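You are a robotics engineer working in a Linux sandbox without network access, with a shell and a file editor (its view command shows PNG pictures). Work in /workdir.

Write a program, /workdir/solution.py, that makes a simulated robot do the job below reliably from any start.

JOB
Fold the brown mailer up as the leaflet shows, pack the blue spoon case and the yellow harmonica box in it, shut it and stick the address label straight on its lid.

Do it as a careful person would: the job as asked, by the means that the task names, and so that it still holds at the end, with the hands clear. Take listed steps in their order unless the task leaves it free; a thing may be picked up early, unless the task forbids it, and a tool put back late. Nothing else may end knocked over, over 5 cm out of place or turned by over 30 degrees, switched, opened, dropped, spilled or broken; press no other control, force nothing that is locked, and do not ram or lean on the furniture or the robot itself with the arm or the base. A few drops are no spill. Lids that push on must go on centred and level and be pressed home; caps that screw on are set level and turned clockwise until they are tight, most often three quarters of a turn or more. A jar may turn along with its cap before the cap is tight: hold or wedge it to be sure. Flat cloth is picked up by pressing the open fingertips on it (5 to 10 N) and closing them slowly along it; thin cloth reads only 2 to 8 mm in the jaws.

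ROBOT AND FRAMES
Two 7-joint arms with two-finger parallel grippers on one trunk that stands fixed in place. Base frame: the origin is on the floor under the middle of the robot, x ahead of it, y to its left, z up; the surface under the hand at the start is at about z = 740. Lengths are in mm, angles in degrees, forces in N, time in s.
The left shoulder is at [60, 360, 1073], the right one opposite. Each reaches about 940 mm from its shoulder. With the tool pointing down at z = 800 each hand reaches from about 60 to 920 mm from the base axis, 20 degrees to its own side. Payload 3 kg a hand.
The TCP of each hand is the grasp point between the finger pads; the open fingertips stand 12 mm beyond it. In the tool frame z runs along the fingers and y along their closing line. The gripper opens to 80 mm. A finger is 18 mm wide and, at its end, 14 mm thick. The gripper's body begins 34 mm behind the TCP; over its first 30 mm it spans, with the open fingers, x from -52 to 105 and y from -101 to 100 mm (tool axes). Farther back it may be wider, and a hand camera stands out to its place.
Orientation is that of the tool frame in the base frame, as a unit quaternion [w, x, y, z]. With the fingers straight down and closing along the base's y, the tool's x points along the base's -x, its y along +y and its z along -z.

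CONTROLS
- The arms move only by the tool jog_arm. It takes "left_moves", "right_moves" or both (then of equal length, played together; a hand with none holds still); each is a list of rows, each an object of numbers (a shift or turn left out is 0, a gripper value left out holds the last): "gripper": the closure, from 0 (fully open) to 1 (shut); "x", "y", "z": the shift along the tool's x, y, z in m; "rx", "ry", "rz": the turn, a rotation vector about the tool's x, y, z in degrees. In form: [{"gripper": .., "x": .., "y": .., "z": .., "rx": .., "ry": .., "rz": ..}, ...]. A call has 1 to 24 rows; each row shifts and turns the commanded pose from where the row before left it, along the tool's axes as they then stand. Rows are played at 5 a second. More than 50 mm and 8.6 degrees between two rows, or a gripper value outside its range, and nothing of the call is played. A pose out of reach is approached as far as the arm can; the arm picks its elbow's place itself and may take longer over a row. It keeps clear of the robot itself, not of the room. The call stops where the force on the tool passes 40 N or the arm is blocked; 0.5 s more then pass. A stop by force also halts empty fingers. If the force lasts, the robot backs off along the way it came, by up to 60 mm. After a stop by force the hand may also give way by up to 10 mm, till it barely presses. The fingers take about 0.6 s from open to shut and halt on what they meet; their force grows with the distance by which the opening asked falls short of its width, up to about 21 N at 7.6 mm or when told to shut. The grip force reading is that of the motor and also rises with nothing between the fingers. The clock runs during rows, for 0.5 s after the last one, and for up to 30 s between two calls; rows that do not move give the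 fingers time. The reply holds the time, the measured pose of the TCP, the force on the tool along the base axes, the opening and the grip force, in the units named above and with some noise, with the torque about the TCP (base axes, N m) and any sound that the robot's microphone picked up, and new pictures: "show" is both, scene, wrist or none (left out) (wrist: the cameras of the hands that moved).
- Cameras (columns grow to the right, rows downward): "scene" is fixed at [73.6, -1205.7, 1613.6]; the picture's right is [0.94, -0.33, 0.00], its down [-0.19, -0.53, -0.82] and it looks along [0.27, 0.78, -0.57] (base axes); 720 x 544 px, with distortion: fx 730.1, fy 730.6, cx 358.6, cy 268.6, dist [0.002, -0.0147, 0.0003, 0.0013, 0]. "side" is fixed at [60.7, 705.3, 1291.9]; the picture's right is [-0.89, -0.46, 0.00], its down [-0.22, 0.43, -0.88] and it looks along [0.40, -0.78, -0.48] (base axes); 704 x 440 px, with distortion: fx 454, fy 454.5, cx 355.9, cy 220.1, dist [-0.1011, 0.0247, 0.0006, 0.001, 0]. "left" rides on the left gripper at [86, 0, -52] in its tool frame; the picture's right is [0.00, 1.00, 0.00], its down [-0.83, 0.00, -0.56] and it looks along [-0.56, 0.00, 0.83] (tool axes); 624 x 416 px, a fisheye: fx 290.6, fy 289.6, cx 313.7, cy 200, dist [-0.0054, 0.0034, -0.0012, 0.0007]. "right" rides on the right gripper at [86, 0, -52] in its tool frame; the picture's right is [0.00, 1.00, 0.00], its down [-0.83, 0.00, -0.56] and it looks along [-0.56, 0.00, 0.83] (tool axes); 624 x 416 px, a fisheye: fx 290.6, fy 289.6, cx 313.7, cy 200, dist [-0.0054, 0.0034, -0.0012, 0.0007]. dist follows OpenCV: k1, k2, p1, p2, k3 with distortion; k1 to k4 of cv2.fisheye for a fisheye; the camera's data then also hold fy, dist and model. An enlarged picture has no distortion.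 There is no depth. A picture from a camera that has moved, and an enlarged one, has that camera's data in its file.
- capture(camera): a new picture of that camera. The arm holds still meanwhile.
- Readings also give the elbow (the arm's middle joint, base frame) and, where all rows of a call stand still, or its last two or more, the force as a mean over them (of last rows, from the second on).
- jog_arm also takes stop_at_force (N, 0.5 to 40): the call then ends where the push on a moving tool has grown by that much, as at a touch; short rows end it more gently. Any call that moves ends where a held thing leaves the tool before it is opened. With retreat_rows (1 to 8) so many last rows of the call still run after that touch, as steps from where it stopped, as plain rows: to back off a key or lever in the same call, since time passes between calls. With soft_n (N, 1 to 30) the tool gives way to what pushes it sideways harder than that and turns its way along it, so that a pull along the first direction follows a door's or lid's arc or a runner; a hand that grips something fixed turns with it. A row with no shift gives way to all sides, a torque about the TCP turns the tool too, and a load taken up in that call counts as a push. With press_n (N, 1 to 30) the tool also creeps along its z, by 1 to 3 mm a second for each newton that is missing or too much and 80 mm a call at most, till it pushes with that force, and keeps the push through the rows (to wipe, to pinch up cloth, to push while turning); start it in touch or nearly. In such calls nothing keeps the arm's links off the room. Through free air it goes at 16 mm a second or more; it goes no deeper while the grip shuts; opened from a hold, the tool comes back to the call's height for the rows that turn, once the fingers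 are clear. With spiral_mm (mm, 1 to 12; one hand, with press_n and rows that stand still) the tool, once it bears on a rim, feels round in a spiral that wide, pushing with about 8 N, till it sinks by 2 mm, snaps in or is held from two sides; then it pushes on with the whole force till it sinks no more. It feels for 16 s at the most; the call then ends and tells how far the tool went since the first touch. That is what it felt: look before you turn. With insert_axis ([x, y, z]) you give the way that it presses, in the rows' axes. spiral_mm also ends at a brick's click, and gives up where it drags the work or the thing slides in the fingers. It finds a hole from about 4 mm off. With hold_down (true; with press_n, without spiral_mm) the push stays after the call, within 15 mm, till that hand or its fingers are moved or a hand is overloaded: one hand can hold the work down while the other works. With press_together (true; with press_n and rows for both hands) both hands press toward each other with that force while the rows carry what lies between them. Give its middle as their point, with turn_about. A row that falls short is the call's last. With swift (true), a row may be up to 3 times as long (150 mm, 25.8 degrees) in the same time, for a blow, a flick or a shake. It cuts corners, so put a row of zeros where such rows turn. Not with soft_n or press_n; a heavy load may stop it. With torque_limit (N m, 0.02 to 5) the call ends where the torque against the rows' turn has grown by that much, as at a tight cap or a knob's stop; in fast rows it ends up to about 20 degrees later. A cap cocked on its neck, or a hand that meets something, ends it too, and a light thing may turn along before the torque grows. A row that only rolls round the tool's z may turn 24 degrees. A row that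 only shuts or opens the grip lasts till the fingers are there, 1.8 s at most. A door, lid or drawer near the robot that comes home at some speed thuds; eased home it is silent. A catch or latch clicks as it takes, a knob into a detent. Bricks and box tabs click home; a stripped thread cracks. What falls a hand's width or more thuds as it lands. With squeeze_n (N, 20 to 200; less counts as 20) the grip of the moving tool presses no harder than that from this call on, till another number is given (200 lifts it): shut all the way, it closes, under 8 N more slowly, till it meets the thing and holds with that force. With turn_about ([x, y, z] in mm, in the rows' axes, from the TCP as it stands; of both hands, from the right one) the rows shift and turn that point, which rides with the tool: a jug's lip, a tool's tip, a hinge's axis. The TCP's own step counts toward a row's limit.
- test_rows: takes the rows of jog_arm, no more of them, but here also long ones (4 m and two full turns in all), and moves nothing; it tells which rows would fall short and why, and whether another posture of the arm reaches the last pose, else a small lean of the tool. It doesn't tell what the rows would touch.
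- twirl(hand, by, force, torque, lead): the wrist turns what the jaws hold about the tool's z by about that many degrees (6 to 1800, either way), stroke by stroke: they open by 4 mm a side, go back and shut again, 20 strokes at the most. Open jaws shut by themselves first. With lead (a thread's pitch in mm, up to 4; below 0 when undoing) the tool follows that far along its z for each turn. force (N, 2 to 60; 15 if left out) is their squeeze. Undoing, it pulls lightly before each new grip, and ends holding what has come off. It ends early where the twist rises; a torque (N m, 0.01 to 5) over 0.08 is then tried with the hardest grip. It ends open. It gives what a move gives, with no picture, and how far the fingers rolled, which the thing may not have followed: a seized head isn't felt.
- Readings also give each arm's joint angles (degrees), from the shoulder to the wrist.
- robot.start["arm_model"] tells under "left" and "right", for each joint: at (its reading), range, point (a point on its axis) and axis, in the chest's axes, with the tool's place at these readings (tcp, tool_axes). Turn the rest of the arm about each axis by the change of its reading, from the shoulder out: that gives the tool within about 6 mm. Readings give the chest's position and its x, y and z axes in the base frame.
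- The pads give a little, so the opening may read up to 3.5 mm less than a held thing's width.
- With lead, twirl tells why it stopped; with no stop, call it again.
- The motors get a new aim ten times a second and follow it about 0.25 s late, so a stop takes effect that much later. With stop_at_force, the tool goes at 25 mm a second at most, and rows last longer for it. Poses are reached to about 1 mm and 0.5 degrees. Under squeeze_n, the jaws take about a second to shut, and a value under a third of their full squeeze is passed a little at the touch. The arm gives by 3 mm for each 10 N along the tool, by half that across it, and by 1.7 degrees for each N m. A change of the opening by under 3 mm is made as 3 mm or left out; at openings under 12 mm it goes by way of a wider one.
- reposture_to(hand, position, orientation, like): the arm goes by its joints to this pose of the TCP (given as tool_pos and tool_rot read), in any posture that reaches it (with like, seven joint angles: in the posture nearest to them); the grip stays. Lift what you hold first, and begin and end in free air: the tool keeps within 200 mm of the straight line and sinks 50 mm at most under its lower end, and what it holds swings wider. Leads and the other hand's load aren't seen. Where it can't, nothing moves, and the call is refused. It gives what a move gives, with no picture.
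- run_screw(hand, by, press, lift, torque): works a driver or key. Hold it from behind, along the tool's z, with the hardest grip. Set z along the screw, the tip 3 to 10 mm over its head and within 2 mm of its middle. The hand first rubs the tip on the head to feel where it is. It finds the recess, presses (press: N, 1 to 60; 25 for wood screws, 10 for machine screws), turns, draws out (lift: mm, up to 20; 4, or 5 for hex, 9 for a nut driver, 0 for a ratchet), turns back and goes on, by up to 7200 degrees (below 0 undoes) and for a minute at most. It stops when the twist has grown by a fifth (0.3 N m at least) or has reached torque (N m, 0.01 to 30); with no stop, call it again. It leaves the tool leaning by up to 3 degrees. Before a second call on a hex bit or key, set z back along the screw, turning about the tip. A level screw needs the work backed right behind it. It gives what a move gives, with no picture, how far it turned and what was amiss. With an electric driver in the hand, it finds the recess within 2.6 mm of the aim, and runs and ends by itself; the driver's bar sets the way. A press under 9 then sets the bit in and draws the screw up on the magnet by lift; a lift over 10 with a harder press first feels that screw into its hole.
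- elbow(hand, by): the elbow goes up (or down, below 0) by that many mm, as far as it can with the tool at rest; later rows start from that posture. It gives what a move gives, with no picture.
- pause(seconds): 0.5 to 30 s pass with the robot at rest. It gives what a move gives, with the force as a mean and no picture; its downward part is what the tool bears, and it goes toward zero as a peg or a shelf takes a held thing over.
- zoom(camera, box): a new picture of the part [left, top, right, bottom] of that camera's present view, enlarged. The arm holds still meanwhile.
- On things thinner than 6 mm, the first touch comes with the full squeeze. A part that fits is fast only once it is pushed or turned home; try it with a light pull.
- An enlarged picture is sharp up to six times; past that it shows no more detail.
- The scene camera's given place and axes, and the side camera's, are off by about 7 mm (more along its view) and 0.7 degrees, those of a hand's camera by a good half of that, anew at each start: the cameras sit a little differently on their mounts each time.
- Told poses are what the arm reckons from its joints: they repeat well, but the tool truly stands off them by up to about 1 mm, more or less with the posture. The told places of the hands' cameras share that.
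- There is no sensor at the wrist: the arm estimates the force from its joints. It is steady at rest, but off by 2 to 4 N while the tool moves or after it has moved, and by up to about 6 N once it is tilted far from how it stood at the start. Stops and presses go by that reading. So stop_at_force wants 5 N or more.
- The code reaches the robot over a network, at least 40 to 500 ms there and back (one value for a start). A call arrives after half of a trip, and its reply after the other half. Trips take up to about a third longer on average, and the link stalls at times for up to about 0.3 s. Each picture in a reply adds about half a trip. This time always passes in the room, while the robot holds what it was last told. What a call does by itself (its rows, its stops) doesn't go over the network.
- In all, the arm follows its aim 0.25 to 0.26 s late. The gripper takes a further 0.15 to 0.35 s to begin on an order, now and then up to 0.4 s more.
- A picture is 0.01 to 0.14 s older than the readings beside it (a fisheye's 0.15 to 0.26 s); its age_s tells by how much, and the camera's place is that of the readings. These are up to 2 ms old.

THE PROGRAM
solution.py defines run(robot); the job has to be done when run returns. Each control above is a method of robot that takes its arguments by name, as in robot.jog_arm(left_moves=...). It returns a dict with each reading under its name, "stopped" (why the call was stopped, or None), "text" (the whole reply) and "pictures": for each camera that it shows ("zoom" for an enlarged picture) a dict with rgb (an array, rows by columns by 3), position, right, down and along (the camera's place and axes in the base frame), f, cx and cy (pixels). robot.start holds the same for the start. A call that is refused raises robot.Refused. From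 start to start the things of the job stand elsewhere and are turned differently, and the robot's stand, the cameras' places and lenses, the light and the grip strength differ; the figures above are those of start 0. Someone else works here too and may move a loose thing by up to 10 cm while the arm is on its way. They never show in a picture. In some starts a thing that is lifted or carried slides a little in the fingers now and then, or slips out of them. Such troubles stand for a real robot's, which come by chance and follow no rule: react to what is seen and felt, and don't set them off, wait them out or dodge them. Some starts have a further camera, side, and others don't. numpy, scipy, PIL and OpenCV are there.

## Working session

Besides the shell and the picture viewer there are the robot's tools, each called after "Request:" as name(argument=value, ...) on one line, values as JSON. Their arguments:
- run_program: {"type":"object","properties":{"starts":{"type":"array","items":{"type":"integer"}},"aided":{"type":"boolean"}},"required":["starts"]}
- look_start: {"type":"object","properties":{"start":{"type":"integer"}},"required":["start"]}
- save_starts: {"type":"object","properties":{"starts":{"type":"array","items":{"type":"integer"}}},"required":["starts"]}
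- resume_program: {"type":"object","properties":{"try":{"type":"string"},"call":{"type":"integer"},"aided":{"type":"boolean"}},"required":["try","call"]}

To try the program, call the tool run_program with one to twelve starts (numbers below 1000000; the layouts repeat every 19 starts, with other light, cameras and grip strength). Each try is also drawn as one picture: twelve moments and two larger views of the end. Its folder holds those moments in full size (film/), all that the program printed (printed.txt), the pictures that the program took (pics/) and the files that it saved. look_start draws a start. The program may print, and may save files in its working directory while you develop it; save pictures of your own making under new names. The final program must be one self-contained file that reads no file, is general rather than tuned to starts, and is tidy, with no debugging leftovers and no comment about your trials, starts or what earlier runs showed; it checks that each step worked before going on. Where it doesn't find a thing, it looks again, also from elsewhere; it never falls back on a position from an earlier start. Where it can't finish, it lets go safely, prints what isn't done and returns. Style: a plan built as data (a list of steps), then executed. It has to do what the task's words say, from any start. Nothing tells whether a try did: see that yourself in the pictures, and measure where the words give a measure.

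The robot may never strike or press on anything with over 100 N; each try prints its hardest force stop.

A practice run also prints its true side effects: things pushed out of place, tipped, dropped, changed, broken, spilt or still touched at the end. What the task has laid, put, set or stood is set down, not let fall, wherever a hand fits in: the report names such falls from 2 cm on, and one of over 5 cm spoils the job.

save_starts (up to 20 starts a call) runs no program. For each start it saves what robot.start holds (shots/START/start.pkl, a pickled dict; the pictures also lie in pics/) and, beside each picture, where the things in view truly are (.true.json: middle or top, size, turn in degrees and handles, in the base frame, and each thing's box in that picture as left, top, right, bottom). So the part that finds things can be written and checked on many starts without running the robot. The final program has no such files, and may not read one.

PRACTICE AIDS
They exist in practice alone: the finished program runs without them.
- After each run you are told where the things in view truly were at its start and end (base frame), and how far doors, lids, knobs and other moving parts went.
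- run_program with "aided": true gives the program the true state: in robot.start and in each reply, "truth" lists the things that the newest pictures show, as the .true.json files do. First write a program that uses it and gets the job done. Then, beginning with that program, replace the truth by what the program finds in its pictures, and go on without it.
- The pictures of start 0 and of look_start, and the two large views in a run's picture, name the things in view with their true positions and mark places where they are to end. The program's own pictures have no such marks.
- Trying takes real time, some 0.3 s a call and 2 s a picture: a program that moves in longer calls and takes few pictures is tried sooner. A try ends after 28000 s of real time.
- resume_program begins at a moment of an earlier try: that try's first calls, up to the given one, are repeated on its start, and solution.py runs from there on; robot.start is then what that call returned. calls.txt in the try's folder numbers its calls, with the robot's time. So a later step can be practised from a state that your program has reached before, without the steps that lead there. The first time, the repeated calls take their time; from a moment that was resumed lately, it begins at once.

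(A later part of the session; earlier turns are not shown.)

```bash
cd /workdir; cat v2/c_sight.py v2/d_job.py
```

```text
# ---------------------------------------------------------------- shapes

Panel = namedtuple("Panel", "outline parent point axis", defaults=(None, None, None))


class Shape:
    """Flat panels joined by creases. They stand out in `tint`: shares of red, green and blue, and a cap."""

    def __init__(self, name, tint, panels, thickness=0.0):
        self.name, self.tint, self.thickness = name, tint, thickness
        self.panels = {key: panel._replace(outline=self.dotted(panel.outline)) for key, panel in panels.items()}
        self.owner = np.concatenate([[key] * len(panel.outline) for key, panel in self.panels.items()])

    @staticmethod
    def dotted(corners):
        corners = np.array(corners, float)
        sides = zip(corners, np.roll(corners, -1, 0))
        return np.array([a + (b - a) * t for a, b in sides for t in span(0, 1, 5 / np.linalg.norm(b - a))[:-1]])

    def loops(self, frame, bends, eye):
        """Each panel's outline in the room, on the face that is turned toward the eye."""
        placed, loops = {None: (frame.R, frame.origin)}, []
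        for key, panel in self.panels.items():
            R, shift = placed[panel.parent]
            if bends.get(key):
                bend = turn(*np.multiply(panel.axis, bends[key]))
                R, shift = R @ bend, shift + R @ (panel.point - bend @ panel.point)
            placed[key] = R, shift
            loop = panel.outline @ R.T + shift
            loops.append(loop + R[:, 2] * math.copysign(self.thickness / 2, (eye - loop[0]) @ R[:, 2]))
        return loops


def oblong(u0, u1, v0, v1):
    return [(u0, v0), (u1, v0), (u1, v1), (u0, v1)]


def mailer_panels():
    def across(outline, parent, v):
        return Panel([(a, b, BOARD / 2) for a, b in outline], parent, (0, v, BOARD / 2), (np.sign(v), 0, 0))

    def along(side, outline, parent, u):
        return Panel([(side * a, b, BOARD / 2) for a, b in outline], parent, (side * u, 0, BOARD / 2), (0, -side, 0))

    notch = [(10 * cos(a), 10 * sin(a) - 123) for a in (180, 135, 90, 45, 0)]
    corner = [(88, 247.7), (88, 278), (85, 288.5), (77, 296.5), (66, 299.2)]
    ear = [(100, 66), (160, 66), (160, 104.3), (133, 120.5), (100, 121)]
    tab = [(169.1, 61), (226, 59), (226, 45), (229, 45), (229, 22), (226, 22)]
    wing = [(92, 240.2), (142, 222.2), (142, 182), (138, 169.5), (126.3, 150), (112, 133), (92, 126)]
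    panels = {
        "base": across(oblong(-103.3, 103.3, -64, 64), None, 0),
        "front": across([(-100, -123), *notch, (100, -123), (100, -64), (-100, -64)], "base", -64),
        "back": across(oblong(-100, 100, 64, 123), "base", 64),
        "lid": across(oblong(-92, 92, 123, 247.7), "back", 123),
        "tuck": across(corner + [(-a, b) for a, b in corner[::-1]], "lid", 247.7)}
    for side, name in NAME.items():
        panels.update({
            name + " front ear": along(side, [(a, -b) for a, b in ear], "front", 100),
            name + " back ear": along(side, ear, "back", 100),
            name + " wall": along(side, oblong(103.3, 162.3, -66, 66), "base", 103.3),
            name + " top": along(side, oblong(162.3, 169.1, -61, 61), name + " wall", 162.3),
            name + " inner": along(side, tab + [(a, -b) for a, b in tab[::-1]], name + " top", 169.1),
            name + " wing": along(side, wing, "lid", 92)})
    return panels


def block(name, tint, length, width, height=0.0):
    plan = oblong(-length / 2, length / 2, -width / 2, width / 2)
    faces = {"top": Panel([(u, v, height) for u, v in plan])}
    for k in range(4 if height else 0):
        a, b = plan[k - 1], plan[k]
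        faces[f"side {k}"] = Panel([(*a, 0), (*b, 0), (*b, height), (*a, height)])
    shape = Shape(name, tint, faces)
    shape.width, shape.height = width, height
    return shape


MAILER = Shape("the mailer", (1.0, -0.85, 0.0, 60), mailer_panels(), BOARD)
SPOON_CASE = block("the spoon case", (-1.0, 0.0, 1.0, 25), 120, 42, 22)
HARMONICA_BOX = block("the harmonica box", (0.0, 1.0, -0.7, 255), 110, 34, 24)
LABEL = block("the label", (0.0, 0.0, 1.0, 255), 66, 95)


# ---------------------------------------------------------------- sight

Fit = namedtuple("Fit", "frame bends support")


class View:
    """One picture of a hand's fisheye; `trims` holds each camera's offset from its told place."""

    def __init__(self, picture, side, trims):
        self.lens, self.side, self.trims = picture, side, trims
        self.rgb = cv2.GaussianBlur(np.asarray(picture["rgb"], np.float32), (0, 0), 0.6)
        self.axes = np.column_stack([picture[key] for key in ("right", "down", "along")])
        self.eye = np.array(picture["position"], float)

    def pixels(self, points):
        trim = self.trims[self.side]
        x, y, z = np.moveaxis(((points - self.eye) @ self.axes - trim[:3]) @ turn(*trim[3:]), -1, 0)
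        off = np.hypot(x, y) + 1e-9
        angle = np.minimum(np.arctan2(off, z), 1.6)
        scale = angle * np.polyval([*self.lens["dist"][::-1], 1], angle ** 2) / off
        return np.stack([self.lens["cx"] + self.lens["f"] * x * scale,
                         self.lens["cy"] + self.lens["fy"] * y * scale], -1)

    @staticmethod
    def sample(image, pixels):
        pixels = pixels.astype(np.float32)
        return cv2.remap(image, pixels[..., 0], pixels[..., 1], cv2.INTER_LINEAR, borderValue=(np.nan,) * 3)

    def tinted(self, shape):
        """The picture in the shape's tint, with print and creases smoothed away."""
        image = np.clip(self.rgb @ np.float32(shape.tint[:3]), 0, shape.tint[3])
        return cv2.morphologyEx(image, cv2.MORPH_CLOSE, np.ones((7, 7), np.uint8))

    def surfaces(self, mailer):
        """1 where the picture shows card, -1 where it shows the table, whose colour is taken beside the mailer."""
        red, green, blue = np.moveaxis(cv2.GaussianBlur(self.rgb, (0, 0), 1.0) + 4, -1, 0)
        warmth, chill = np.log(red / green), np.log(blue / green)
        beside = cv2.dilate(mailer, np.ones((31, 31))) > cv2.dilate(mailer, np.ones((9, 9)))
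        if not beside.any():
            return 0 * mailer
        warmth, chill = warmth - np.percentile(warmth[beside], 35), chill - np.median(chill[beside])
        burnt = red > 0.92 * np.percentile(red, 99.8)
        table = (warmth < 0.07) & (chill < 0.2) & ~burnt
        card = (burnt | (warmth > 0.17)) & (warmth < 0.6) & (chill < 0.1)
        return np.float32(card) - table

    def cover(self, loops):
        mask = np.zeros(self.rgb.shape[:2], np.uint8)
        for loop in loops:
            cv2.fillPoly(mask, [np.round(self.pixels(loop) * 8).astype(np.int32)], 1, shift=3)
        return mask.astype(np.float32)

    def edges(self, shape, frame, bends, reach):
        """For the shape's silhouette: its points' numbers, their normals, and the edge seen near each."""
        loops = shape.loops(frame, bends, self.eye)
        rings = [self.pixels(loop) for loop in loops]
        spots = np.concatenate(rings)
        normals = np.concatenate([np.roll(ring, 1, 0) - np.roll(ring, -1, 0) for ring in rings])[:, ::-1] * (1, -1)
        normals /= np.linalg.norm(normals, axis=1, keepdims=True) + 1e-9
        line = lambda steps: spots[:, None] + normals[:, None] * np.reshape(steps, (1, -1, 1))
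        covered = self.sample(self.cover(loops), line([-5, -2.5, 2.5, 5])) @ np.array([0.25, 0.25, -0.25, -0.25])
        normals *= np.sign(np.nan_to_num(covered))[:, None]
        steps = np.arange(-reach - 2, reach + 2.1, 0.5)
        profile = self.sample(self.tinted(shape), line(steps))
        drop = np.nan_to_num(profile[:, :-6] - profile[:, 6:])
        peak = np.clip(drop.argmax(1), 1, drop.shape[1] - 2)
        before, top, after = (drop[np.arange(len(drop)), peak + k] for k in (-1, 0, 1))
        found = steps[peak + 3] + 0.25 * (after - before) / np.maximum(2 * top - before - after, 1e-3)
        found[(top < 7) | (top < np.maximum(before, after))] = np.nan
        chosen = np.flatnonzero(np.abs(covered) > 0.45)
        return chosen, normals[chosen], (spots + normals * found[:, None])[chosen]


def fit(views, shape, frame, bends=None, loose=None, trim=False, reaches=(12, 8, 5, 3, 3)):
    """Lay the shape's silhouette on the pictures by its place, its turn and what is named in `loose`
    (bends, or "z" for its height, each with its spread); with `trim`, also by the cameras' offsets."""
    bends, loose = bends or {}, loose or {}
    spread = np.array([30, 30, 10, 1, *loose.values(), *([3, 3, 3, 0.4, 0.4, 0.4] * 2 if trim else [])], float)

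    def posed(x):
        change = dict(zip(loose, x[4:]))
        if trim:
            views[0].trims.update({LEFT: x[-12:-6], RIGHT: x[-6:]})
        return (frame.at(x[0], x[1], change.get("z", 0), x[2]),
                {key: bends.get(key, 0) + change.get(key, 0) for key in shape.panels})

    def misses(x):
        place = posed(x)
        return np.concatenate([((seen - view.pixels(np.concatenate(shape.loops(*place, view.eye))[chosen]))
                                * normals).sum(1) - x[3] for view, (chosen, normals, seen) in zip(views, edges)])

    x = np.zeros(len(spread))
    for reach in reaches:
        edges = [view.edges(shape, *posed(x), reach) for view in views]
        soft = reach / 4
        x = least_squares(lambda x: np.r_[soft * np.arctan(np.nan_to_num(misses(x)) / soft), x / spread],
                          x, x_scale=spread, max_nfev=8).x
    hits = np.abs(np.nan_to_num(misses(x), nan=9)) < 1.5
    owners = np.concatenate([shape.owner[chosen] for chosen, _, _ in edges])
    support = {key: hits[owners == key].mean() for key in shape.panels if (owners == key).sum() >= 5}
    return Fit(*posed(x), {**support, "all": hits.sum() / max(len(hits), 30)})


def nearby(view, shape, frame, bends):
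    """The place within 12 cm of the frame at which the shape's silhouette stands out most."""
    chosen, normals, _ = view.edges(shape, frame, bends, 2)
    points = frame.local(np.concatenate(shape.loops(frame, bends, view.eye))[chosen])
    image, astride = view.tinted(shape), normals[:, None] * [[-5], [5]]

    def contrast(place):
        return np.nansum(view.sample(image, view.pixels(place.world(points))[:, None] + astride) @ np.float32([1, -1]))

    shifts = span(-120, 120, 6)
    return max((frame.at(u, v, 0, yaw) for u, v, yaw in itertools.product(shifts, shifts, span(-18, 18, 6))),
               key=contrast)


CELL = 4.0
GRID = np.stack(np.meshgrid(np.arange(140, 1000, CELL), np.arange(-760, 640, CELL)), -1)
REACH = (GRID[..., 0] > 250) & (GRID[..., 0] < 800)


def plan_view(view, image, z):
    """The image as it falls on the level plane z above the table, over GRID."""
    return view.sample(image, view.pixels(np.dstack([GRID, np.full(GRID.shape[:2], TABLE + z)])))


def stencil(outlines, radius):
    """The outlines (x, y about the middle) drawn in cells."""
    half = math.ceil(radius / CELL)
    mask = np.zeros((2 * half + 1,) * 2, np.uint8)
    for outline in outlines:
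        cv2.fillPoly(mask, [np.round((outline[:, :2] / CELL + half) * 8).astype(np.int32)], 1, shift=3)
    return mask


def candidates(views, shape, z, period, allowed=True):
    """For each view, the place on the plane z where the shape's outline stands out most; best first."""
    flat = shape.loops(Frame(0, 0, 0), {}, UP * 2000)
    radius = np.linalg.norm(np.concatenate(flat)[:, :2], axis=1).max() + 5 * CELL
    top = np.concatenate(flat)[:, 2].max() - TABLE
    kernels = {}
    for yaw in np.arange(0, period, 6.0):
        inside = stencil([loop @ turn(z=yaw).T for loop in flat], radius)
        rim = inside - cv2.erode(inside, np.ones((9, 9), np.uint8))
        ring = cv2.dilate(inside, np.ones((7, 7), np.uint8)) - inside
        kernels[yaw] = np.float32(rim / rim.sum() - ring / ring.sum())
    found = []
    for view in views:
        image = plan_view(view, view.tinted(shape), z + top)
        seen = np.isfinite(image)
        image[~seen] = np.nanmedian(image)
        scores = {yaw: cv2.filter2D(image, -1, kernel) * (seen & allowed) for yaw, kernel in kernels.items()}
        yaw = max(scores, key=lambda yaw: scores[yaw].max())
        found.append((scores[yaw].max(), Frame(*GRID.reshape(-1, 2)[scores[yaw].argmax()], yaw, z), view))
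    return [(frame, view) for _, frame, view in sorted(found, key=lambda entry: -entry[0])]


# ---------------------------------------------------------------- what the robot knows

def watching(frame, side, height=230):
    """From here the hand's camera overlooks the frame."""
    x, y, _ = frame.world((0, 20, 0))
    return Frame(max(x, 440), y, SQUARE).tool(side, (140, 0, height), 0, width=80)


class Job(Arms):
    """The arms, with what has been seen and what each hand holds."""

    def __init__(self, robot):
        super().__init__(robot)
        self.trims = {side: np.zeros(6) for side in NAME}
        self.holds = dict.fromkeys(NAME)
        self.box = None         # the mailer's frame
        self.bends = {}         # its creases
        self.clear = None       # bare table, over GRID
        self.seen = {}          # where the other things were last seen
        self.views = []

    def photograph(self, *sides):
        self.wait(0.5)
        self.views = [View(self.call("capture", camera=NAME[side])["pictures"][NAME[side]], side, self.trims)
                      for side in sides]
        return self.views

    def look(self, *sides, loose=None):
        """Find the mailer anew with these hands, and measure the bends named in `loose`."""
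        sides = sides or [side for side in NAME if not self.holds[side]]
        for height in (230, 330):
            self.rise({side: watching(self.box, side, height) for side in sides})
            views = self.photograph(*sides)
            found = fit(views, MAILER, self.box, self.bends, loose)
            if found.support["all"] < 0.5:
                start = nearby(views[0], MAILER, self.box, self.bends)
                found = max(found, fit(views, MAILER, start, self.bends, loose), key=lambda f: f.support["all"])
            #@ self.fitted(found)
            if found.support["all"] > 0.3:
                self.box, self.bends = found.frame, found.bends
                return
        raise Trouble("the mailer is not to be seen as it should lie")

    def outline(self, view, bends=()):
        return view.cover(MAILER.loops(self.box, {**self.bends, **dict(bends)}, view.eye))

    def shows(self, bends, instead):
        """Whether the last pictures show the mailer with these bends rather than with the others."""
        votes = area = 0
        for view in self.views:
            a, b = self.outline(view, bends), self.outline(view, instead)
            votes += ((a - b) * view.surfaces(np.maximum(a, b))).sum()
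            area += np.abs(a - b).sum()
        #@ print(f'      shows {list(bends)[0]} {votes / (area + 1):.2f} of {area:.0f}')
        return votes > -0.1 * area

    def site(self, patches, x, y):
        """The square place nearest to x, y where the patches (u0, u1, v0, v1) fall on bare table."""
        kernel = stencil([np.array(oblong(*patch)) @ turn(z=SQUARE)[:2, :2].T for patch in patches], 400)
        blocked = cv2.filter2D(np.float32(~self.clear), -1, np.float32(kernel))
        cost = 1.5 * blocked + np.linalg.norm(GRID - (x, y), axis=-1)
        #@ print('      site', GRID.reshape(-1, 2)[cost.argmin()], 'blocked', round(blocked.flat[cost.argmin()]))
        return Frame(*GRID.reshape(-1, 2)[cost.argmin()], SQUARE)


def detect(views, shape, z, period, allowed=True):
    """The frame of a thing that lies flat on the plane z, or None."""
    for start, view in candidates(views, shape, z, period, allowed):
        found = fit([view], shape, start, reaches=(8, 5, 3, 3))
        if found.support["all"] > 0.55:
            return found.frame
    return None


def survey(job):
    """Find the blank, trim the hand cameras on it, and map the bare table and the other things."""
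    views = []
    for x, y in ((480, -40), (420, -140), (560, 40)):
        over = Frame(x, y, SQUARE)
        job.travel({side: over.tool(side, (200, 0, 370), -90, (0, 15), 80) for side in NAME}, 250)
        views += job.photograph(*NAME)
        job.box = detect(job.views, MAILER, 0, 360)
        if job.box:
            break
    require(job.box, "the flat mailer was not found")
    x, y, _ = job.box.world((0, 40, 0))
    over = Frame(np.clip(x, 440, 560), np.clip(y, -140, 40), SQUARE)
    for camera, height in ((65, 250), (0, 290)):
        job.travel({side: over.tool(side, (170, 0, height), camera, width=80) for side in NAME}, 250)
        views += job.photograph(*NAME)
    found = fit(views, MAILER, job.box, trim=True)
    #@ job.fitted(found); print('      trims', job.trims[LEFT], job.trims[RIGHT])
    require(found.support["all"] > 0.7, "the views of the blank disagree")
    job.box, job.bends = found.frame, found.bends

    bare = sum(np.float32(plan_view(view, view.surfaces(job.outline(view)), 0) < -0.5) for view in views) > 0
    blank = np.zeros(bare.shape, np.uint8)
    for loop in MAILER.loops(job.box, {}, UP * 2000):
        cv2.fillPoly(blank, [np.round((loop[:, :2] - GRID[0, 0]) / CELL).astype(np.int32)], 1)
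    clear = cv2.morphologyEx(blank | bare, cv2.MORPH_CLOSE, np.ones((5, 5), np.uint8))
    job.clear = cv2.morphologyEx(clear, cv2.MORPH_OPEN, np.ones((7, 7), np.uint8)) > 0
    for shape, z in ((SPOON_CASE, TRAY), (HARMONICA_BOX, TRAY), (LABEL, FEEDER)):
        job.seen[shape.name] = detect(views, shape, z, 180, ~job.clear & REACH)
        #@ job.spotted(shape, job.seen[shape.name])
    #@ job.save_map()
```

```bash
cd /workdir; cat v2/e_fold.py
```

```text
# ---------------------------------------------------------------- folding

FLAT_ROOM = [(-240, 240, -75, 75), (-170, 170, -130, 250), (-100, 100, 0, 310), (-30, 30, -150, 0)]
BACK_ROOM = [(-240, 240, -75, 75), (-170, 170, 0, 250), (-100, 100, 0, 310), (60, 240, 200, 340)]
SIDE_ROOM = [(-240, 240, -75, 75), (-200, 200, 0, 175)]
BOX_ROOM = [(-200, 200, -80, 200), (-120, 120, 0, 240)]


def drag(job, goal):
    """Slide the blank under a fingertip of each hand."""
    box = job.box
    middle = box.at(0, 50, 0, SQUARE - box.yaw - wrap(goal.yaw - box.yaw) / 2)
    poses = {side: middle.tool(side, (122, 0, BOARD), 0, (14, 0), 0, (9, 0, TIP)) for side in NAME}
    job.travel({side: pose._replace(p=pose.p + 15 * UP) for side, pose in poses.items()}, 120)
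    job.press(poses, 5)
    way = [box.toward(goal, part) for part in span(0, 1.08, 0.18)]
    job.move({side: [box.carry(job.aim[side], place) for place in way] for side in NAME}, step=8)
    job.move({side: [job.shifted(side, 6 * UP)] for side in NAME}, step=1.5)
    job.box = goal


def lay_square(job):
    site = job.site(FLAT_ROOM, 425, -40)
    for _ in range(6):
        job.look()
        if job.box.near(site, 12, 3):
            return
        drag(job, job.box.toward(site, min(1, 48 / (abs(wrap(site.yaw - job.box.yaw)) + 1e-6))))
    require(job.box.near(site, 30, 8), "the blank does not follow the fingertips")


def raise_front(job):
    """The right hand holds the floor down; the left one lifts the wall's edge by friction and folds it over."""
    box = job.box

    def hold(up):
        return box.tool(RIGHT, (0, 30, BOARD + up), -90, (0, 42), 60, (-9, 0, TIP))

    def push(v, z, lean=0):
        return box.tool(LEFT, (0, v, z), -90, (0, -lean), 0, (-9, 0, TIP))

    def tips():
        return box.local(job.pose(LEFT).p) + (0, 9, -TIP)

    job.travel({RIGHT: hold(20), LEFT: push(-131, 20)}, 120)
    job.move({RIGHT: [hold(4)], LEFT: [push(-131, 4)]}, step=10)
    job.move({RIGHT: [hold(-4.5)], LEFT: [push(-131, -3)]}, step=0.7)
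    #@ job.log('down', 0)
    table = z = tips()[2]
    job.go(LEFT, push(-131, z), step=0.7)
    while tips()[2] < table + 0.25 and z < table + 2:
        z += 0.3
        job.go(LEFT, push(-131, z))
    idle = job.force(LEFT)
    for v in span(-128.5, -111, 2.5):
        job.go(LEFT, push(v, z), step=0.8)
        if (job.force(LEFT) - idle) @ box.R[:, 1] < -8.5:
            break
    #@ job.log('load', 0)
    crease = min(tips()[1] + 59, -59)
    job.go(LEFT, *(push(*arc((crease, z), crease - v, a, -1)) for a in (1.5, 3, 6, 10, 15, 20, 25, 30, 35, 40, 44)))
    #@ job.log('lift')
    job.go(LEFT, *(push(*arc((crease, z), crease - v, a, -1)) for a in (38, 32, 26)),
           push(*arc((crease, z), 62, 20, -1)), push(crease - 68, 18))

    def fold(a):
        return push(*arc((crease - 5, BOARD), np.interp(a, [40, 70], [50, 44]), a, -1), np.interp(a, [70, 130], [20, 30]))

    job.go(LEFT, push(crease - 68, 10, 20), push(crease - 56, 9, 20), *map(fold, span(12, 164, 6)))
    job.wait(3)
    #@ job.log('over')
    job.go(LEFT, *map(fold, span(156, 70, 8)))
    job.go(RIGHT, hold(8), step=3)
    job.move({LEFT: [box.tool(LEFT, (60, -100, 120), -90, (5, -15))], RIGHT: [box.tool(RIGHT, (70, 40, 100), -90, (5, 25))]})
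    job.bends.update({"front": 88, "left front ear": -23, "right front ear": -23})
    job.look(loose={"front": 8, "left front ear": 15, "right front ear": 15})
    require(job.shows({"front": 88}, {"front": 45}), "the front wall does not stand")


def front_grip(box, side, width=0, up=0):
    return box.tool(side, (76, -64, 47 + up), 0, (10, 0), width, TCP)


def take_front(job, side):
    if job.holds[side] == "front":
        return
    job.travel({side: front_grip(job.box, side, 40, 40)}, 120)
    job.go(side, front_grip(job.box, side, 40), step=15)
    job.grip(side, 0)
    job.wait(0.5)
    job.holds[side] = "front"
    #@ job.log('pinch', 0)
    require(1.5 < job.pose(side).width < 6, "the front wall is not in the jaws")


def release(job, side):
    """Let go of the mailer, and stand by at the side."""
    what, job.holds[side] = job.holds[side], None
    if what == "tuck":
        job.go(side, *(tuck_grip(job.box, side, a, 92) for a in span(5, LID_AT_REST, 5)))
        job.bends.update({"lid": LID_AT_REST - 90, "tuck": 64})
    if what == "rim":
        job.go(side, job.shifted(side, 8 * UP), step=3)
    elif what:
        job.grip(side, 40)
    if what:
        job.go(side, job.shifted(side, -45 * job.aim[side].R[:, 2]))
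        standby = job.box.tool(side, (200, 120 if what == "tuck" else -30, 170 if what == "tuck" else 130), 0, (10, 0))
        job.go(side, *job.swing(side, job.aim[side], standby))


def carry(job, side, goal):
    """Slide the mailer by its front wall."""
    take_front(job, side)
    if not job.box.near(goal, 10, 2):
        held, box = job.aim[side], job.box
        way = [box.toward(goal, part).at(0, 0, 1.5) for part in span(0, 1, 0.25)] + [goal]
        job.go(side, *(box.carry(held, place) for place in way), step=15)
        job.box = goal
    job.raise_elbow(side)


def crease_back(job):
    """The right hand holds the back wall on the table while the left one swings the floor up by its front wall."""
    carry(job, LEFT, job.site(BACK_ROOM, 425, -40))
    job.look()
    box, held = job.box, job.aim[LEFT]
    hold = box.tool(RIGHT, (55, 92, BOARD), 90, (0, 16), 40, (9, 0, TIP))

    def lifted(a):
        return box.carry(held, box.tipped((0, 64, BOARD / 2), u=-a).tipped((0, -64, BOARD / 2), u=a / 6))

    job.travel({RIGHT: hold._replace(p=hold.p + 20 * UP)}, 140)
    job.press({RIGHT: hold}, 12)
    #@ job.log('held')
    job.go(LEFT, *map(lifted, span(0, 66, 4)))
    job.wait(3)
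    #@ job.log('lifted')
    job.go(LEFT, *map(lifted, span(66, 40, 4)))
    job.go(RIGHT, job.shifted(RIGHT, 8 * UP), step=3)
    job.go(RIGHT, job.shifted(RIGHT, box.R @ (60, 0, 40)), job.shifted(RIGHT, box.R @ (200, 0, 100)))
    job.go(LEFT, *map(lifted, span(40, 0, 4)))
    job.bends.update({"front": 89, "back": 29})
    job.look(loose=HANGING_LID)


def raise_back(job):
    """The left hand holds a side flap down; the right one sweeps the lid far over, and the back wall with it."""
    release(job, LEFT)
    box = job.box
    hold = box.tool(LEFT, (212, 0, BOARD), 0, (10, 0), 80, (9, 0, TIP))

    def behind(a, out=0):
        v, z = arc((64, BOARD / 2), 203, a)
        u, up = np.interp(a, [68, 90], [79, 65]), np.interp(a, [68, 90, 135], [-27, -5, 6])
        return box.tool(RIGHT, (u + out, v + 18 * sin(a), z + up), 0, (38, 0), 0)

    job.travel({LEFT: hold._replace(p=hold.p + 20 * UP), RIGHT: behind(20, 60)}, 170)
    job.press({LEFT: hold}, 15)
    job.go(RIGHT, behind(20), step=8)
    #@ job.log('under')
    job.go(RIGHT, *map(behind, span(20, 131, 3)))
    job.wait(3)
    #@ job.log('over')
    job.go(RIGHT, *map(behind, span(131, 55, 5)), behind(55, 90))
    job.go(LEFT, job.shifted(LEFT, 8 * UP), step=3)
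    job.bends["back"] = 68
    job.look(loose=HANGING_LID)
    require(job.shows({"back": 68}, {"back": 30}), "the back wall does not stand")


HANGING_LID = {"back": 8, "lid": 3}

# Fingertip paths round the ears: u, v, z, the camera's azimuth, and the lean along u and v.
BACK_EAR = [(190, 108, 70, -10, 25, 8), (190, 108, 22, -10, 25, 8), (148, 108, 22, -10, 25, 8),
            (149, 83, 26, -10, 25, 8), (147, 66, 31, -20, 22, 5), (139, 52, 35, -30, 18, 3),
            (126, 41, 37, -40, 15, 0), (110, 35, 37, -48, 12, 0), (94, 35, 37, -58, 8, 0),
            (79, 41, 36, -70, 5, 0), (68, 54, 34, -80, 5, 0), (68, 58, 33, -80, 5, 0)]
FRONT_EAR = [(*point, 0, 10, 0) for point in [
    (137, -116, 80), (137, -116, 35), (148, -76, 35), (146, -53, 35), (136, -37, 35), (120, -26, 35),
    (106, -22, 35), (96, -20, 35), (84, -21, 35), (71, -27, 35), (68, -31, 35)]]


def fold_ears(job, side):
    """Bend both ears of one side far inward, so that they spring back to square."""
    release(job, side)
    carry(job, -side, job.site(SIDE_ROOM + [(side * 190, side * 325, 55, 125)], 520, 0))
    job.look(loose=HANGING_LID)
    ears = [NAME[side] + " back ear", NAME[side] + " front ear"]
    for way in (BACK_EAR, FRONT_EAR):
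        poses = [job.box.tool(side, (u, v, z), camera, lean, 0) for u, v, z, camera, *lean in way]
        job.travel({side: poses[0]}, 110)
        job.go(side, *poses[1:-4], step=12)
        job.go(side, *poses[-4:], step=8)
        job.wait(3)
        #@ job.log('ear')
        job.go(side, *poses[:-7:-1], poses[-6]._replace(p=poses[-6].p + job.box.R @ (side * 20, 0, 60)))
    job.bends.update({**dict.fromkeys(ears, 92), "back": 60})
    job.look(loose=HANGING_LID)
    for ear in ears:
        require(job.shows({ear: 92}, {ear: -20}), f"the {ear} is not turned in")


def take_ear(job, side):
    """Pinch a back ear and set the back wall upright by it."""
    def grip(width, wall=60, up=0):
        return job.box.tipped((0, 64, BOARD / 2), u=wall - 90).tool(side, (100, 28, 43 + up), -90, (0, -8), width, TCP)

    job.travel({side: grip(36)._replace(p=job.box.world((side * 100, 30, 110)))}, 110)
    job.go(side, grip(36, up=25), grip(36), step=12)
    job.grip(side, 0)
    job.holds[side] = "ear"
    job.go(side, *(grip(0, a) for a in span(60, 97, 4)))
    #@ job.log('righted')
    require(1.5 < job.pose(side).width < 6, "the back ear is not in the jaws")
    job.bends.update({"back": 92})


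def fold_side(job, side):
    """The other hand rolls the mailer so that this one gets under the side; it raises the wall, folds
    the inner wall down between its fingers, and presses the tabs into their slots."""
    box, held = job.box, job.aim[-side]

    def holder(roll):
        return box.carry(held, box.tipped((-side * 103, 0, 0), v=-side * roll))

    def finger(u, z, camera, lean, width=0):
        return box.tool(side, (u, -24, z), camera, (lean, 0), width, (0, width / 2, TIP))

    def jaws(*way):
        return [finger(u, z, -90, lean, width) for u, z, lean, width in way]

    def astride(z, width):
        return box.tool(side, (100, -24, z), -90, width=width)

    job.travel({side: finger(255, 110, 0, 25)}, 120)
    job.move({side: [finger(255, 100, 0, 25), finger(250, 90, 0, 25)], -side: [holder(12), holder(24)]}, step=12)
    #@ job.log('rolled')
    job.go(side, finger(212, 90, 0, 25), finger(205, 108, 0, 25), step=8)
    job.move({side: [finger(u, z, 0, 25) for u, z in ((197, 115), (186, 111), (177, 96), (162, 86))],
              -side: [holder(a) for a in (18, 12, 6, 0)]}, step=4)
    job.go(side, finger(147, 98, -30, 25), finger(120, 108, -60, 30),
           *jaws((87, 104, 35, 0), (83, 100, 36, 25), (80, 96, 36, 60)), step=5)
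    #@ job.log('open')
    job.go(side, *jaws((73, 85, 35, 60), (62, 65, 32, 58)), step=4)
    job.go(side, *jaws((60, 52, 26, 55), (58, 38, 20, 53), (60, 25, 12, 48), (70, 19, 4, 36)), step=3)
    #@ job.log('240')
    job.go(side, *jaws((80, 17, 0, 26)), step=2)
    #@ job.log('250')
    job.go(side, *jaws((87, 19.5, 0, 18)), step=1.5)
    #@ job.log('260')
    job.go(side, *jaws((97.5, 24, 2, 4)), step=1.5)
    #@ job.log('shut')
    job.go(side, *jaws((97.5, 11, 0, 4)), step=1)
    #@ job.log('11')
    job.go(side, astride(17, 16))
    job.go(side, astride(10, 16), step=1.5)
    #@ job.log('seated', 0)
    job.go(side, astride(20, 26))
    job.go(side, astride(90, 26))
    names = [NAME[side] + part for part in (" wall", " top", " inner")]
    job.bends.update(dict.fromkeys(names + ["back", "front"], 90), lid=0)
    job.look()
    require(job.shows(dict.fromkeys(names, 90), dict(zip(names, (60, 50, 50)))), f"the {NAME[side]} side has not latched")


def fold_first_side(job):
    take_ear(job, LEFT)
    release(job, RIGHT)
    job.look(loose=HANGING_LID)
    fold_side(job, RIGHT)


def fold_second_side(job):
    take_front(job, RIGHT)
    release(job, LEFT)
    job.look()
    fold_side(job, LEFT)
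```

```bash
cd /workdir; cat v2/f_pack.py v2/g_close.py v2/h_plan.py v2/z_dev.py; cat mk.py
```

```text
# ---------------------------------------------------------------- the lid

LID_AT_REST = 25    # how far over level the lid stands once it has been laid back
OPEN_LID = {"lid": 8, "tuck": 12}


def lid_frame(box, rise):
    """The mailer's frame turned with the lid, which stands `rise` over level behind the box."""
    return box.tipped((0, 64, HINGE), u=rise)


def tuck_grip(box, side, rise, slope, width=0, out=0):
    """The jaws along the tuck flap, which stands `slope` over level."""
    flap = lid_frame(box, rise).tipped((0, 188.7, HINGE), u=slope - rise - 90)
    return flap.tool(side, (52, 188.7, HINGE + 36 + out), 0, (8, 0), width, TCP)


def take_tuck(job, side, slope):
    rise = 90 + job.bends["lid"]
    job.travel({side: tuck_grip(job.box, side, rise, slope, 70, 45)}, 210)
    job.go(side, tuck_grip(job.box, side, rise, slope, 70), step=15)
    job.grip(side, 0)
    job.wait(0.5)
    job.holds[side] = "tuck"
    #@ job.log('tuck')
    require(1.5 < job.pose(side).width < 6, "the tuck flap is not in the jaws")
    return rise


def lay_lid_back(job):
    """Bend the lid far back, out of the way of the hands; that also creases its tuck flap."""
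    #@ job.bends.update(back=90, front=90, lid=0)
    carry(job, RIGHT, job.site(BOX_ROOM, 470, 0))
    job.look()
    rise = take_tuck(job, LEFT, 90)
    job.go(LEFT, *(tuck_grip(job.box, LEFT, a, 92) for a in span(rise, -22, 6)))
    job.wait(2)
    #@ job.log('back')
    job.go(LEFT, *(tuck_grip(job.box, LEFT, a, 92) for a in span(-22, 5, 6)))
    job.bends.update({"lid": -85, "tuck": 87})


def fold_wing(job, side):
    """The other hand holds the lid level by its tuck flap; this one folds the wing far over."""
    release(job, side)
    if job.holds[-side] != "tuck":
        job.look(loose=OPEN_LID)
        rise = take_tuck(job, -side, 92)
        job.go(-side, *(tuck_grip(job.box, -side, a, 92) for a in span(rise, 5, 5)))
        job.bends.update({"lid": -85, "tuck": 87})
    lid, wing = lid_frame(job.box, 5), NAME[side] + " wing"

    def finger(u, z, lean=35):
        return lid.tool(side, (u, 142, HINGE + z), 0, (lean, 0), 0, (-9, 0, TIP))

    def fold(a):
        return finger(*arc((92, 0), 39, a), np.interp(a, [45, 110, 160], [35, 25, 5]))

    job.travel({side: finger(160, 30)}, 130)
    job.go(side, finger(155, -22), finger(128, -22), step=12)
    job.go(side, finger(127, 0), finger(122, 26), step=6)
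    job.go(side, *map(fold, span(45, 160, 8)))
    job.wait(3)
    #@ job.log('wing')
    job.go(side, *map(fold, span(150, 70, 10)), finger(160, 80, 25))
    job.bends[wing] = 95
    job.look()
    require(job.shows({wing: 95}, {wing: 30}), f"the {wing} does not stand")


# ---------------------------------------------------------------- packing

def hold_rim(job, side):
    """Steady the box under a fingertip on its side wall."""
    if job.holds[side] != "rim":
        hold = job.box.tool(side, (101, -44, RIM), 0, (38, 0), 0, (9, 0, TIP))
        job.travel({side: hold._replace(p=hold.p + 25 * UP)}, 120)
        job.press({side: hold}, 9)
        job.holds[side] = "rim"


def over(frame, height, width=80):
    """The left hand above a thing that lies along the frame's u."""
    return frame.at(0, 0, 0, wrap(frame.yaw + 60, 180) - 60 - frame.yaw).tool(LEFT, (0, 0, height), 0, width=width)


def find(job, shape):
    """Look closely at one of the goods till it is seen twice in the same place."""
    place = job.seen[shape.name]
    for _ in range(5):
        job.travel({LEFT: over(place, 110)}, 150)
        found = detect(job.photograph(LEFT), shape, TRAY, 180, REACH)
        #@ job.spotted(shape, found)
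        require(found, f"{shape.name} was not found")
        job.seen[shape.name] = found
        if np.linalg.norm(found.origin - place.origin) < 25:
            return found
        place = found
    raise Trouble(f"{shape.name} does not lie still")


def pack(job, shape, v):
    """Set one of the goods down on the box's floor, at v."""
    if job.holds[RIGHT] != "rim":
        release(job, RIGHT)
    job.look(loose=OPEN_LID)
    hold_rim(job, RIGHT)
    place = find(job, shape)
    depth = shape.height - 12

    def inside(z, width=0):
        return job.box.tool(LEFT, (0, v, BOARD + depth + z), 0, width=width)

    job.go(LEFT, over(place, shape.height + 15, shape.width + 22))
    job.go(LEFT, over(place, depth, shape.width + 22), step=12)
    job.grip(LEFT, 0)
    job.wait(0.5)
    #@ job.log('got', 0)
    require(abs(job.pose(LEFT).width - shape.width + 1) < 4, f"{shape.name} is not in the jaws")
    job.go(LEFT, job.shifted(LEFT, 25 * UP), step=10, carrying=True)
    job.travel({LEFT: inside(75)}, 90, carrying=True)
    #@ job.log('over', 0)
    job.go(LEFT, inside(25), step=10, carrying=True)
    job.go(LEFT, inside(3), step=5, carrying=True)
    #@ job.log('down')
    job.grip(LEFT, shape.width + 5)
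    job.go(LEFT, inside(20, None), step=8)
    job.go(LEFT, inside(85, None), step=15)
    #@ job.log('put'); job.spotted(shape, job.box)


def push_back(job, shape, v):
    """Slide what lies in the box to v, to make room for the fingers."""
    def fingers(v, z):
        return job.box.tool(LEFT, (0, v, z), 0, width=0)

    end = v - shape.width / 2 - 16
    job.go(LEFT, fingers(-31, 95), fingers(-31, 70))
    job.go(LEFT, fingers(-31, 19), step=10)
    job.go(LEFT, fingers(end, 19), step=4)
    #@ job.log('pushed')
    job.go(LEFT, fingers(end - 6, 19), fingers(end - 6, 100), step=15)
    #@ job.log('up'); job.spotted(shape, job.box)


# ---------------------------------------------------------------- shutting

def shut(job):
    """The right hand brings the lid over with its tuck flap bent far in, and steers the flap into the box."""
    release(job, RIGHT)
    job.look(loose=OPEN_LID)
    box = job.box
    hold_rim(job, LEFT)
    rise = take_tuck(job, RIGHT, 92)

    def raised(a, width=0, out=0):
        return tuck_grip(box, RIGHT, a, np.interp(a, [25, 100], [92, 150]), width, out)

    def astride(v, z, width, lean=0):
        return box.tool(RIGHT, (10, v, z), 0, (5, lean), width, (0, -width / 2, TIP))

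    def on_lid(past, inset, slant, width):
        """The back finger on the lid, which stands `past` beyond upright; the front one before the flap."""
        v, z = arc((64, HINGE), 124.7 - inset, 90 + past)
        return astride(v + 1.4 * cos(past), z + 1.4 * sin(past), width, 90 - past - slant)

    def backstop(v, z, u=10):
        return box.tool(LEFT, (u, v, z), 90, (0, 38), 60, (-9, 0, TIP))

    job.go(RIGHT, *map(raised, span(rise, 100, 5)))
    job.wait(2)
    #@ job.log('100')
    job.go(RIGHT, *map(raised, span(100, 70, 5)))
    job.grip(RIGHT, 60)
    job.go(RIGHT, raised(70, 60, 50))
    job.holds[RIGHT] = None
    #@ job.log('free')
    job.travel({RIGHT: astride(160, 205, 80, 40)}, 235)
    job.go(RIGHT, astride(135, 165, 80, 40), step=12)
    job.go(RIGHT, on_lid(-20, 15, 70, 80), on_lid(0, 15, 50, 80), on_lid(15, 22, 38, 80), on_lid(30, 30, 25, 80),
           on_lid(44, 47, 14, 80), step=6)
    #@ job.log('44')
    job.go(RIGHT, *(on_lid(44, 47, 14 + 22 * part, 80 - 34 * part) for part in span(0, 1, 0.1)))
    #@ job.log('folded')
    job.go(LEFT, job.shifted(LEFT, 8 * UP), box.tool(LEFT, (160, -44, 90), 0, (38, 0), 0), step=10)
    job.holds[LEFT] = None
    job.move({LEFT: [box.tool(LEFT, (170, 130, 90), 0, (30, 0), 0)], RIGHT: [on_lid(54, 47, 36, 46)]})
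    job.go(LEFT, *job.swing(LEFT, job.aim[LEFT], backstop(130, 60, 60)), backstop(110, 45))
    job.go(LEFT, backstop(66, 42), step=5)
    #@ job.log('stop')
    job.go(RIGHT, *(on_lid(a, 47, 36, 43) for a in span(54, 75, 2)))
    #@ job.log('75')
    job.go(RIGHT, *(on_lid(75 + 5 * part, 47, 36 - 30 * part, 46 + 14 * part) for part in span(0, 1, 0.1)))
    job.go(RIGHT, astride(-10, 80, 40), astride(-36, 82, 0), step=10)
    #@ job.log('sprung')
    job.go(RIGHT, astride(-36, 59.5, 0), step=1.5)
    job.wait(2)
    #@ job.log('pressed')
    job.move({RIGHT: [astride(-36, 130, 0)], LEFT: [backstop(110, 80)]}, step=10)
    job.bends.update({"lid": 90, "tuck": 90})
    job.look()
    require(job.shows({"lid": 90}, {"lid": 50}), "the lid has sprung open")


# ---------------------------------------------------------------- the label

LABEL_PLACE = 20    # the leaflet shows the label upright, this far right of the lid's middle


def label_grip(label, side, u, z, width, lean):
    """The jaws from the side over the label's free end, the lower fingertip at u, z."""
    return label.tool(side, (u, -37, z), -90, (lean, 0), width, (0, width / 2, TIP))


def find_label(job):
    place = job.seen[LABEL.name]
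    place = place.at(0, 0, 0, wrap(place.yaw - SQUARE, 180) + SQUARE - place.yaw)
    job.travel({RIGHT: place.tool(RIGHT, (0, 50, 125), -90, width=80)}, 200)
    found = detect(job.photograph(RIGHT), LABEL, FEEDER, 180, REACH)
    #@ job.spotted(LABEL, found)
    require(found, "the label was not found")
    return found.at(0, 0, 0, wrap(found.yaw - SQUARE, 180) + SQUARE - found.yaw)


def peel_label(job):
    """Take the label off its feeder; gives the hand that holds it."""
    label = find_label(job)
    wrist = label.world((190, -37, 0))
    side = RIGHT if math.hypot(wrist[0] - 60, wrist[1] + 360) > 325 else LEFT
    if side == LEFT:
        job.travel({RIGHT: Pose(np.array([450.0, -640.0, TABLE + 360]), attitude(-135), 80)}, 260)

    def jaws(u, z, width):
        return label_grip(label, side, u, z, width, 48)

    job.travel({side: jaws(60, 45, 30)}, 190)
    job.go(side, jaws(45, 9, 30), jaws(17, 3, 30), step=8)
    job.go(side, *(jaws(17, 3 + (30 - width) * 0.2, width) for width in span(24, 0, 6)))
    #@ job.log('pinch')
    job.go(side, jaws(10, 35, 0), jaws(5, 60, 0), step=3)
    job.go(side, jaws(5, 95, 0))
    #@ job.log('peeled')
    return side


def stick_label(job):
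    """One hand lays the label's free edge on the lid; the other pins it there, and then presses it on all over."""
    job.look()
    side = peel_label(job)
    spot = job.box.at(LABEL_PLACE, 1, RIM - 0.8)

    def jaws(u, z, width=0, v=0):
        return label_grip(spot.at(side * 5, v), side, u, z, 0, 32)._replace(width=width)

    def pin(v, z):
        return spot.tool(-side, (4, v, z), 90, (0, 35), 26, (9, 0, TIP))

    def dab(u, v, z):
        return spot.tool(-side, (u, v, z - 1.5 + v * 0.026), 0, width=0)

    job.travel({-side: spot.tool(-side, (200, 100, 90), 0, (10, 0))}, 150)
    job.travel({side: jaws(-7, 58)}, 170)
    job.go(-side, *job.swing(-side, job.aim[-side], pin(120, 70)))
    #@ job.log('over')
    job.go(side, jaws(-7, 44), jaws(3, 36), jaws(9, 24), step=2)
    #@ job.log('laid'); job.spotted(LABEL, spot)
    job.go(-side, pin(36, 35), pin(36, 10), step=12)
    job.press({-side: pin(36, 0)}, 10)
    job.grip(side, 8)
    job.go(side, jaws(16, 22, 8, -28), step=2)
    #@ job.log('away'); job.spotted(LABEL, spot)
    job.move({side: [jaws(30, 40, 8, -35), jaws(160, 90, 8, -35)], -side: [pin(36, 8), pin(36, 40)]}, step=15)
    job.travel({-side: dab(0, 0, 10)}, 110)
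    for u, v in itertools.product((-24, -8, 8, 24), (33, 0, -33)):
        job.go(-side, *(dab(u, v, z) for z in (5, 5, 0, -3, -3, -3, 5)))
    job.go(-side, job.shifted(-side, 60 * UP))
    job.look()
    #@ job.spotted(LABEL, spot)


# ---------------------------------------------------------------- the plan

Step = namedtuple("Step", "name action arguments tries")

PLAN = [
    Step("survey the table", survey, (), 2),
    Step("lay the blank square", lay_square, (), 3),
    Step("raise the front wall", raise_front, (), 1),
    Step("crease the back wall", crease_back, (), 1),
    Step("raise the back wall", raise_back, (), 1),
    Step("turn in the right ears", fold_ears, (RIGHT,), 1),
    Step("turn in the left ears", fold_ears, (LEFT,), 1),
    Step("fold the right side", fold_first_side, (), 1),
    Step("fold the left side", fold_second_side, (), 1),
    Step("lay the lid back", lay_lid_back, (), 1),
    Step("fold the right wing", fold_wing, (RIGHT,), 1),
    Step("fold the left wing", fold_wing, (LEFT,), 1),
    Step("pack the spoon case", pack, (SPOON_CASE, 9), 1),
    Step("push it to the back", push_back, (SPOON_CASE, 35), 1),
    Step("pack the harmonica box", pack, (HARMONICA_BOX, -15), 1),
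    Step("shut the lid", shut, (), 1),
    Step("stick the label on", stick_label, (), 1),
]


def let_go(job):
    pass


def run(robot):
    job = Job(robot)
    for number, step in enumerate(PLAN):
        #@ if job.begin(number, step): continue
        for attempt in range(step.tries):
            try:
                step.action(job, *step.arguments)
                break
            except Trouble as trouble:
                print(f"{step.name}: {trouble}")
                #@ job.failed()
                let_go(job)
        else:
            print("Not done:", "; ".join(rest.name for rest in PLAN[number:]))
            return
    #@ job.begin(len(PLAN), None)
    print("The mailer is folded, packed, shut and labelled.")


import json, pickle, base64, traceback
from PIL import Image
np.set_printoptions(precision=1, suppress=True, linewidth=170)
TRUE = {'the spoon case': 'blue spoon case', 'the harmonica box': 'yellow harmonica box', 'the label': 'address label'}
def ab(k):
    k = k.replace('brown mailer ', '').replace('outer wall', 'wall').replace('wall top', 'top').replace('inner wall', 'inner').replace('lid wing', 'wing').replace('tuck flap', 'tuck').replace('front wall', 'front').replace('back wall', 'back').split()
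    return ''.join(w[0] for w in k[:-1]) + k[-1][:4]
class Job(Job):
    KEEP = 'aim trims holds box bends clear seen truth prev n'.split()
    def __init__(s, robot):
        super().__init__(robot); s.truth = {}; s.prev = {}; s.n = 0; s.first = 0; s.note(robot.start); s.k = 0; s.fresh = set()
        if RESUME:
            st = pickle.loads(base64.b64decode(RESUME)); s.first = st.pop('step')
            def frame(a):
                if a is None: return None
                f = Frame(0, 0, 0); f.origin, f.R = a; return f
            st['aim'] = {k: Pose(*a) for k, a in st['aim'].items()}; st['box'] = frame(st['box']); st['seen'] = {k: frame(a) for k, a in st['seen'].items()}
            st['clear'] = np.unpackbits(st['clear'])[:GRID[..., 0].size].reshape(GRID.shape[:2]) > 0
            s.__dict__.update(st)
    def begin(s, number, step):
        if number < s.first or number > LAST + 1: return True
        if number > 0:
            st = {k: getattr(s, k) for k in s.KEEP}; raw = lambda f: f and (f.origin, f.R)
            st.update(step=number, aim={k: tuple(a) for k, a in s.aim.items()}, box=raw(s.box), seen={k: raw(f) for k, f in s.seen.items()}, clear=np.packbits(s.clear))
            pickle.dump(st, open(f'state{number}.pkl', 'wb'))
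        if number > LAST or not step: return True
        print(f'== {number} {step.name} (call {s.n}, {s.state["time"]:.0f} s)')
    def note(s, r):
        t = r.get('truth')
        if t:
            if isinstance(t, dict): t = t.get('things', t)
            for x in t: s.truth[x['name']] = dict(x, n=s.n)
    def call(s, control, **a):
        r = super().call(control, **a); s.n += 1; s.note(r)
        extra = [l for l in r['text'].split('\n') if l.strip() and not l.startswith(('truth', 'time:', 'left_', 'right_', 'chest ', 'left joints', 'right joints', 'stops so far'))]
        if extra and control not in ('capture', 'zoom', 'elbow'): print(f'  TEXT[{s.n}]', ' | '.join(extra)[:160])
        with open('trace.jsonl', 'a') as f:
            f.write(json.dumps([s.n, control, [t.name + ':' + str(t.lineno) for t in traceback.extract_stack()[-5:-1]]] + [[s.state.get(h + k) for k in ('_tool_pos', '_tool_rot', '_contact_force', '_width', '_joint angles')] for h in NAME.values()], default=lambda x: x.tolist()) + '\n')
        return r
    def changes(s):
        now = {ab(k): v['now'] for k, v in s.truth.items() if 'now' in v}
        d = {k: v for k, v in now.items() if abs(v - s.prev.get(k, 0)) > 2.5}; s.prev.update(d)
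        o = ' '.join(f'{k}={v:.0f}' for k, v in d.items()); m = s.truth.get('brown mailer')
        if m and s.box and m['n'] > s.n - 3: o = 'box(%.0f %.0f %.0f|%.0f|%s) ' % (*s.box.local(np.array(m['centre'], float)), wrap(m['yaw'] - s.box.yaw), m.get('tilt')) + o
        return o
    def log(s, tag, pic=1):
        if pic and LOGS:
            for c in ('scene', 'side')[:LOGS]:
                try: s.robot.start['pictures'][c] if not RESUME else 0; s.call('capture', camera=c)
                except (Trouble, KeyError): pass
        F = s.box
        print(f'[{s.n}] {tag:7s}', *[NAME[h][0].upper() + '(%.0f %.0f %.0f)F(%.0f %.0f %.0f)w%.0f q%.0f,%.0f,%.0f' % (*F.local(s.pose(h).p), *F.R.T @ s.force(h), s.pose(h).width, *s.joints(h)[[2, 4, 5]]) for h in NAME], s.changes())
    def fitted(s, r):
        keep, s.box = s.box, r.frame
        print(f'[{s.n}] look    sup {r.support["all"]:.2f} moved(%.0f %.0f|%.1f)' % (*keep.local(r.frame.origin)[:2], wrap(r.frame.yaw - keep.yaw)), *[f'{ab(k)}~{v:.0f}' for k, v in r.bends.items() if abs(v - s.bends.get(k, 0)) > .5], '|', s.changes()); s.box = keep
        s.overlay(MAILER, r)
    def overlay(s, shape, r):
        for view in s.views:
            im = np.ascontiguousarray(view.lens['rgb']).copy()
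            for l in shape.loops(r.frame, r.bends, view.eye): cv2.polylines(im, [np.round(view.pixels(l) * 8).astype(np.int32)], True, (255, 0, 255), 1, cv2.LINE_AA, 3)
            Image.fromarray(im).save(f'fit{s.n:03d}{NAME[view.side][0]}.jpg', quality=88)
        pickle.dump(dict(views=[(v.lens, v.side) for v in s.views], trims=s.trims, frame=(r.frame.origin, r.frame.R), bends=r.bends, truth=s.truth, shape=shape.name), open(f'fit{s.n:03d}.pkl', 'wb'))
    def spotted(s, shape, F):
        t = s.truth.get(TRUE[shape.name])
        print(f'[{s.n}] {shape.name}', 'NOT FOUND' if not F else t and 'off (%.1f %.1f %.1f|%.1f) tilt %s' % (*F.local(np.array(t['centre'], float)), wrap(t['yaw'] - F.yaw, 180), t['tilt']) or F.origin)
        if F: s.overlay(shape, Fit(F, {}, {}))
    def save_map(s): Image.fromarray(np.uint8(s.clear.T[::-1, ::-1]) * 255).save('map.png')
    def failed(s):
        print('   at', [t.name + ':' + str(t.lineno) for t in traceback.extract_tb(__import__('sys').exc_info()[2])][1:4])
        if s.box: s.log('FAILED')
#!/usr/bin/env python3
"""mk.py [final] [-l LAST] [-g LOGS] [-r RUNDIR STEP]"""
import sys,glob,re,pickle,base64
a=sys.argv[1:]; opt=lambda k,d,n=1:(a[a.index(k)+n] if k in a else d)
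src=''.join(open(f).read() for f in sorted(glob.glob('/workdir/v2/[a-y]_*.py')))
if 'final' in a: src=re.sub(r'(?m)^ *#@ .*\n','',src)
else:
    R=None
    if '-r' in a:
        d=glob.glob('/workdir/runs/'+opt('-r',0))[0]; b=open(f'{d}/state{opt("-r",0,2)}.pkl','rb').read(); R=base64.b64encode(b); print('resume',d.split('/')[-1],pickle.loads(b)['n'])
    src=src.replace('#@ ','')+f'\n\nLAST={opt("-l",99)}; LOGS={opt("-g",1)}; RESUME={R!r}\n'+open('/workdir/v2/z_dev.py').read()
compile(src,'s','exec'); open('/workdir/solution.py','w').write(src)
```

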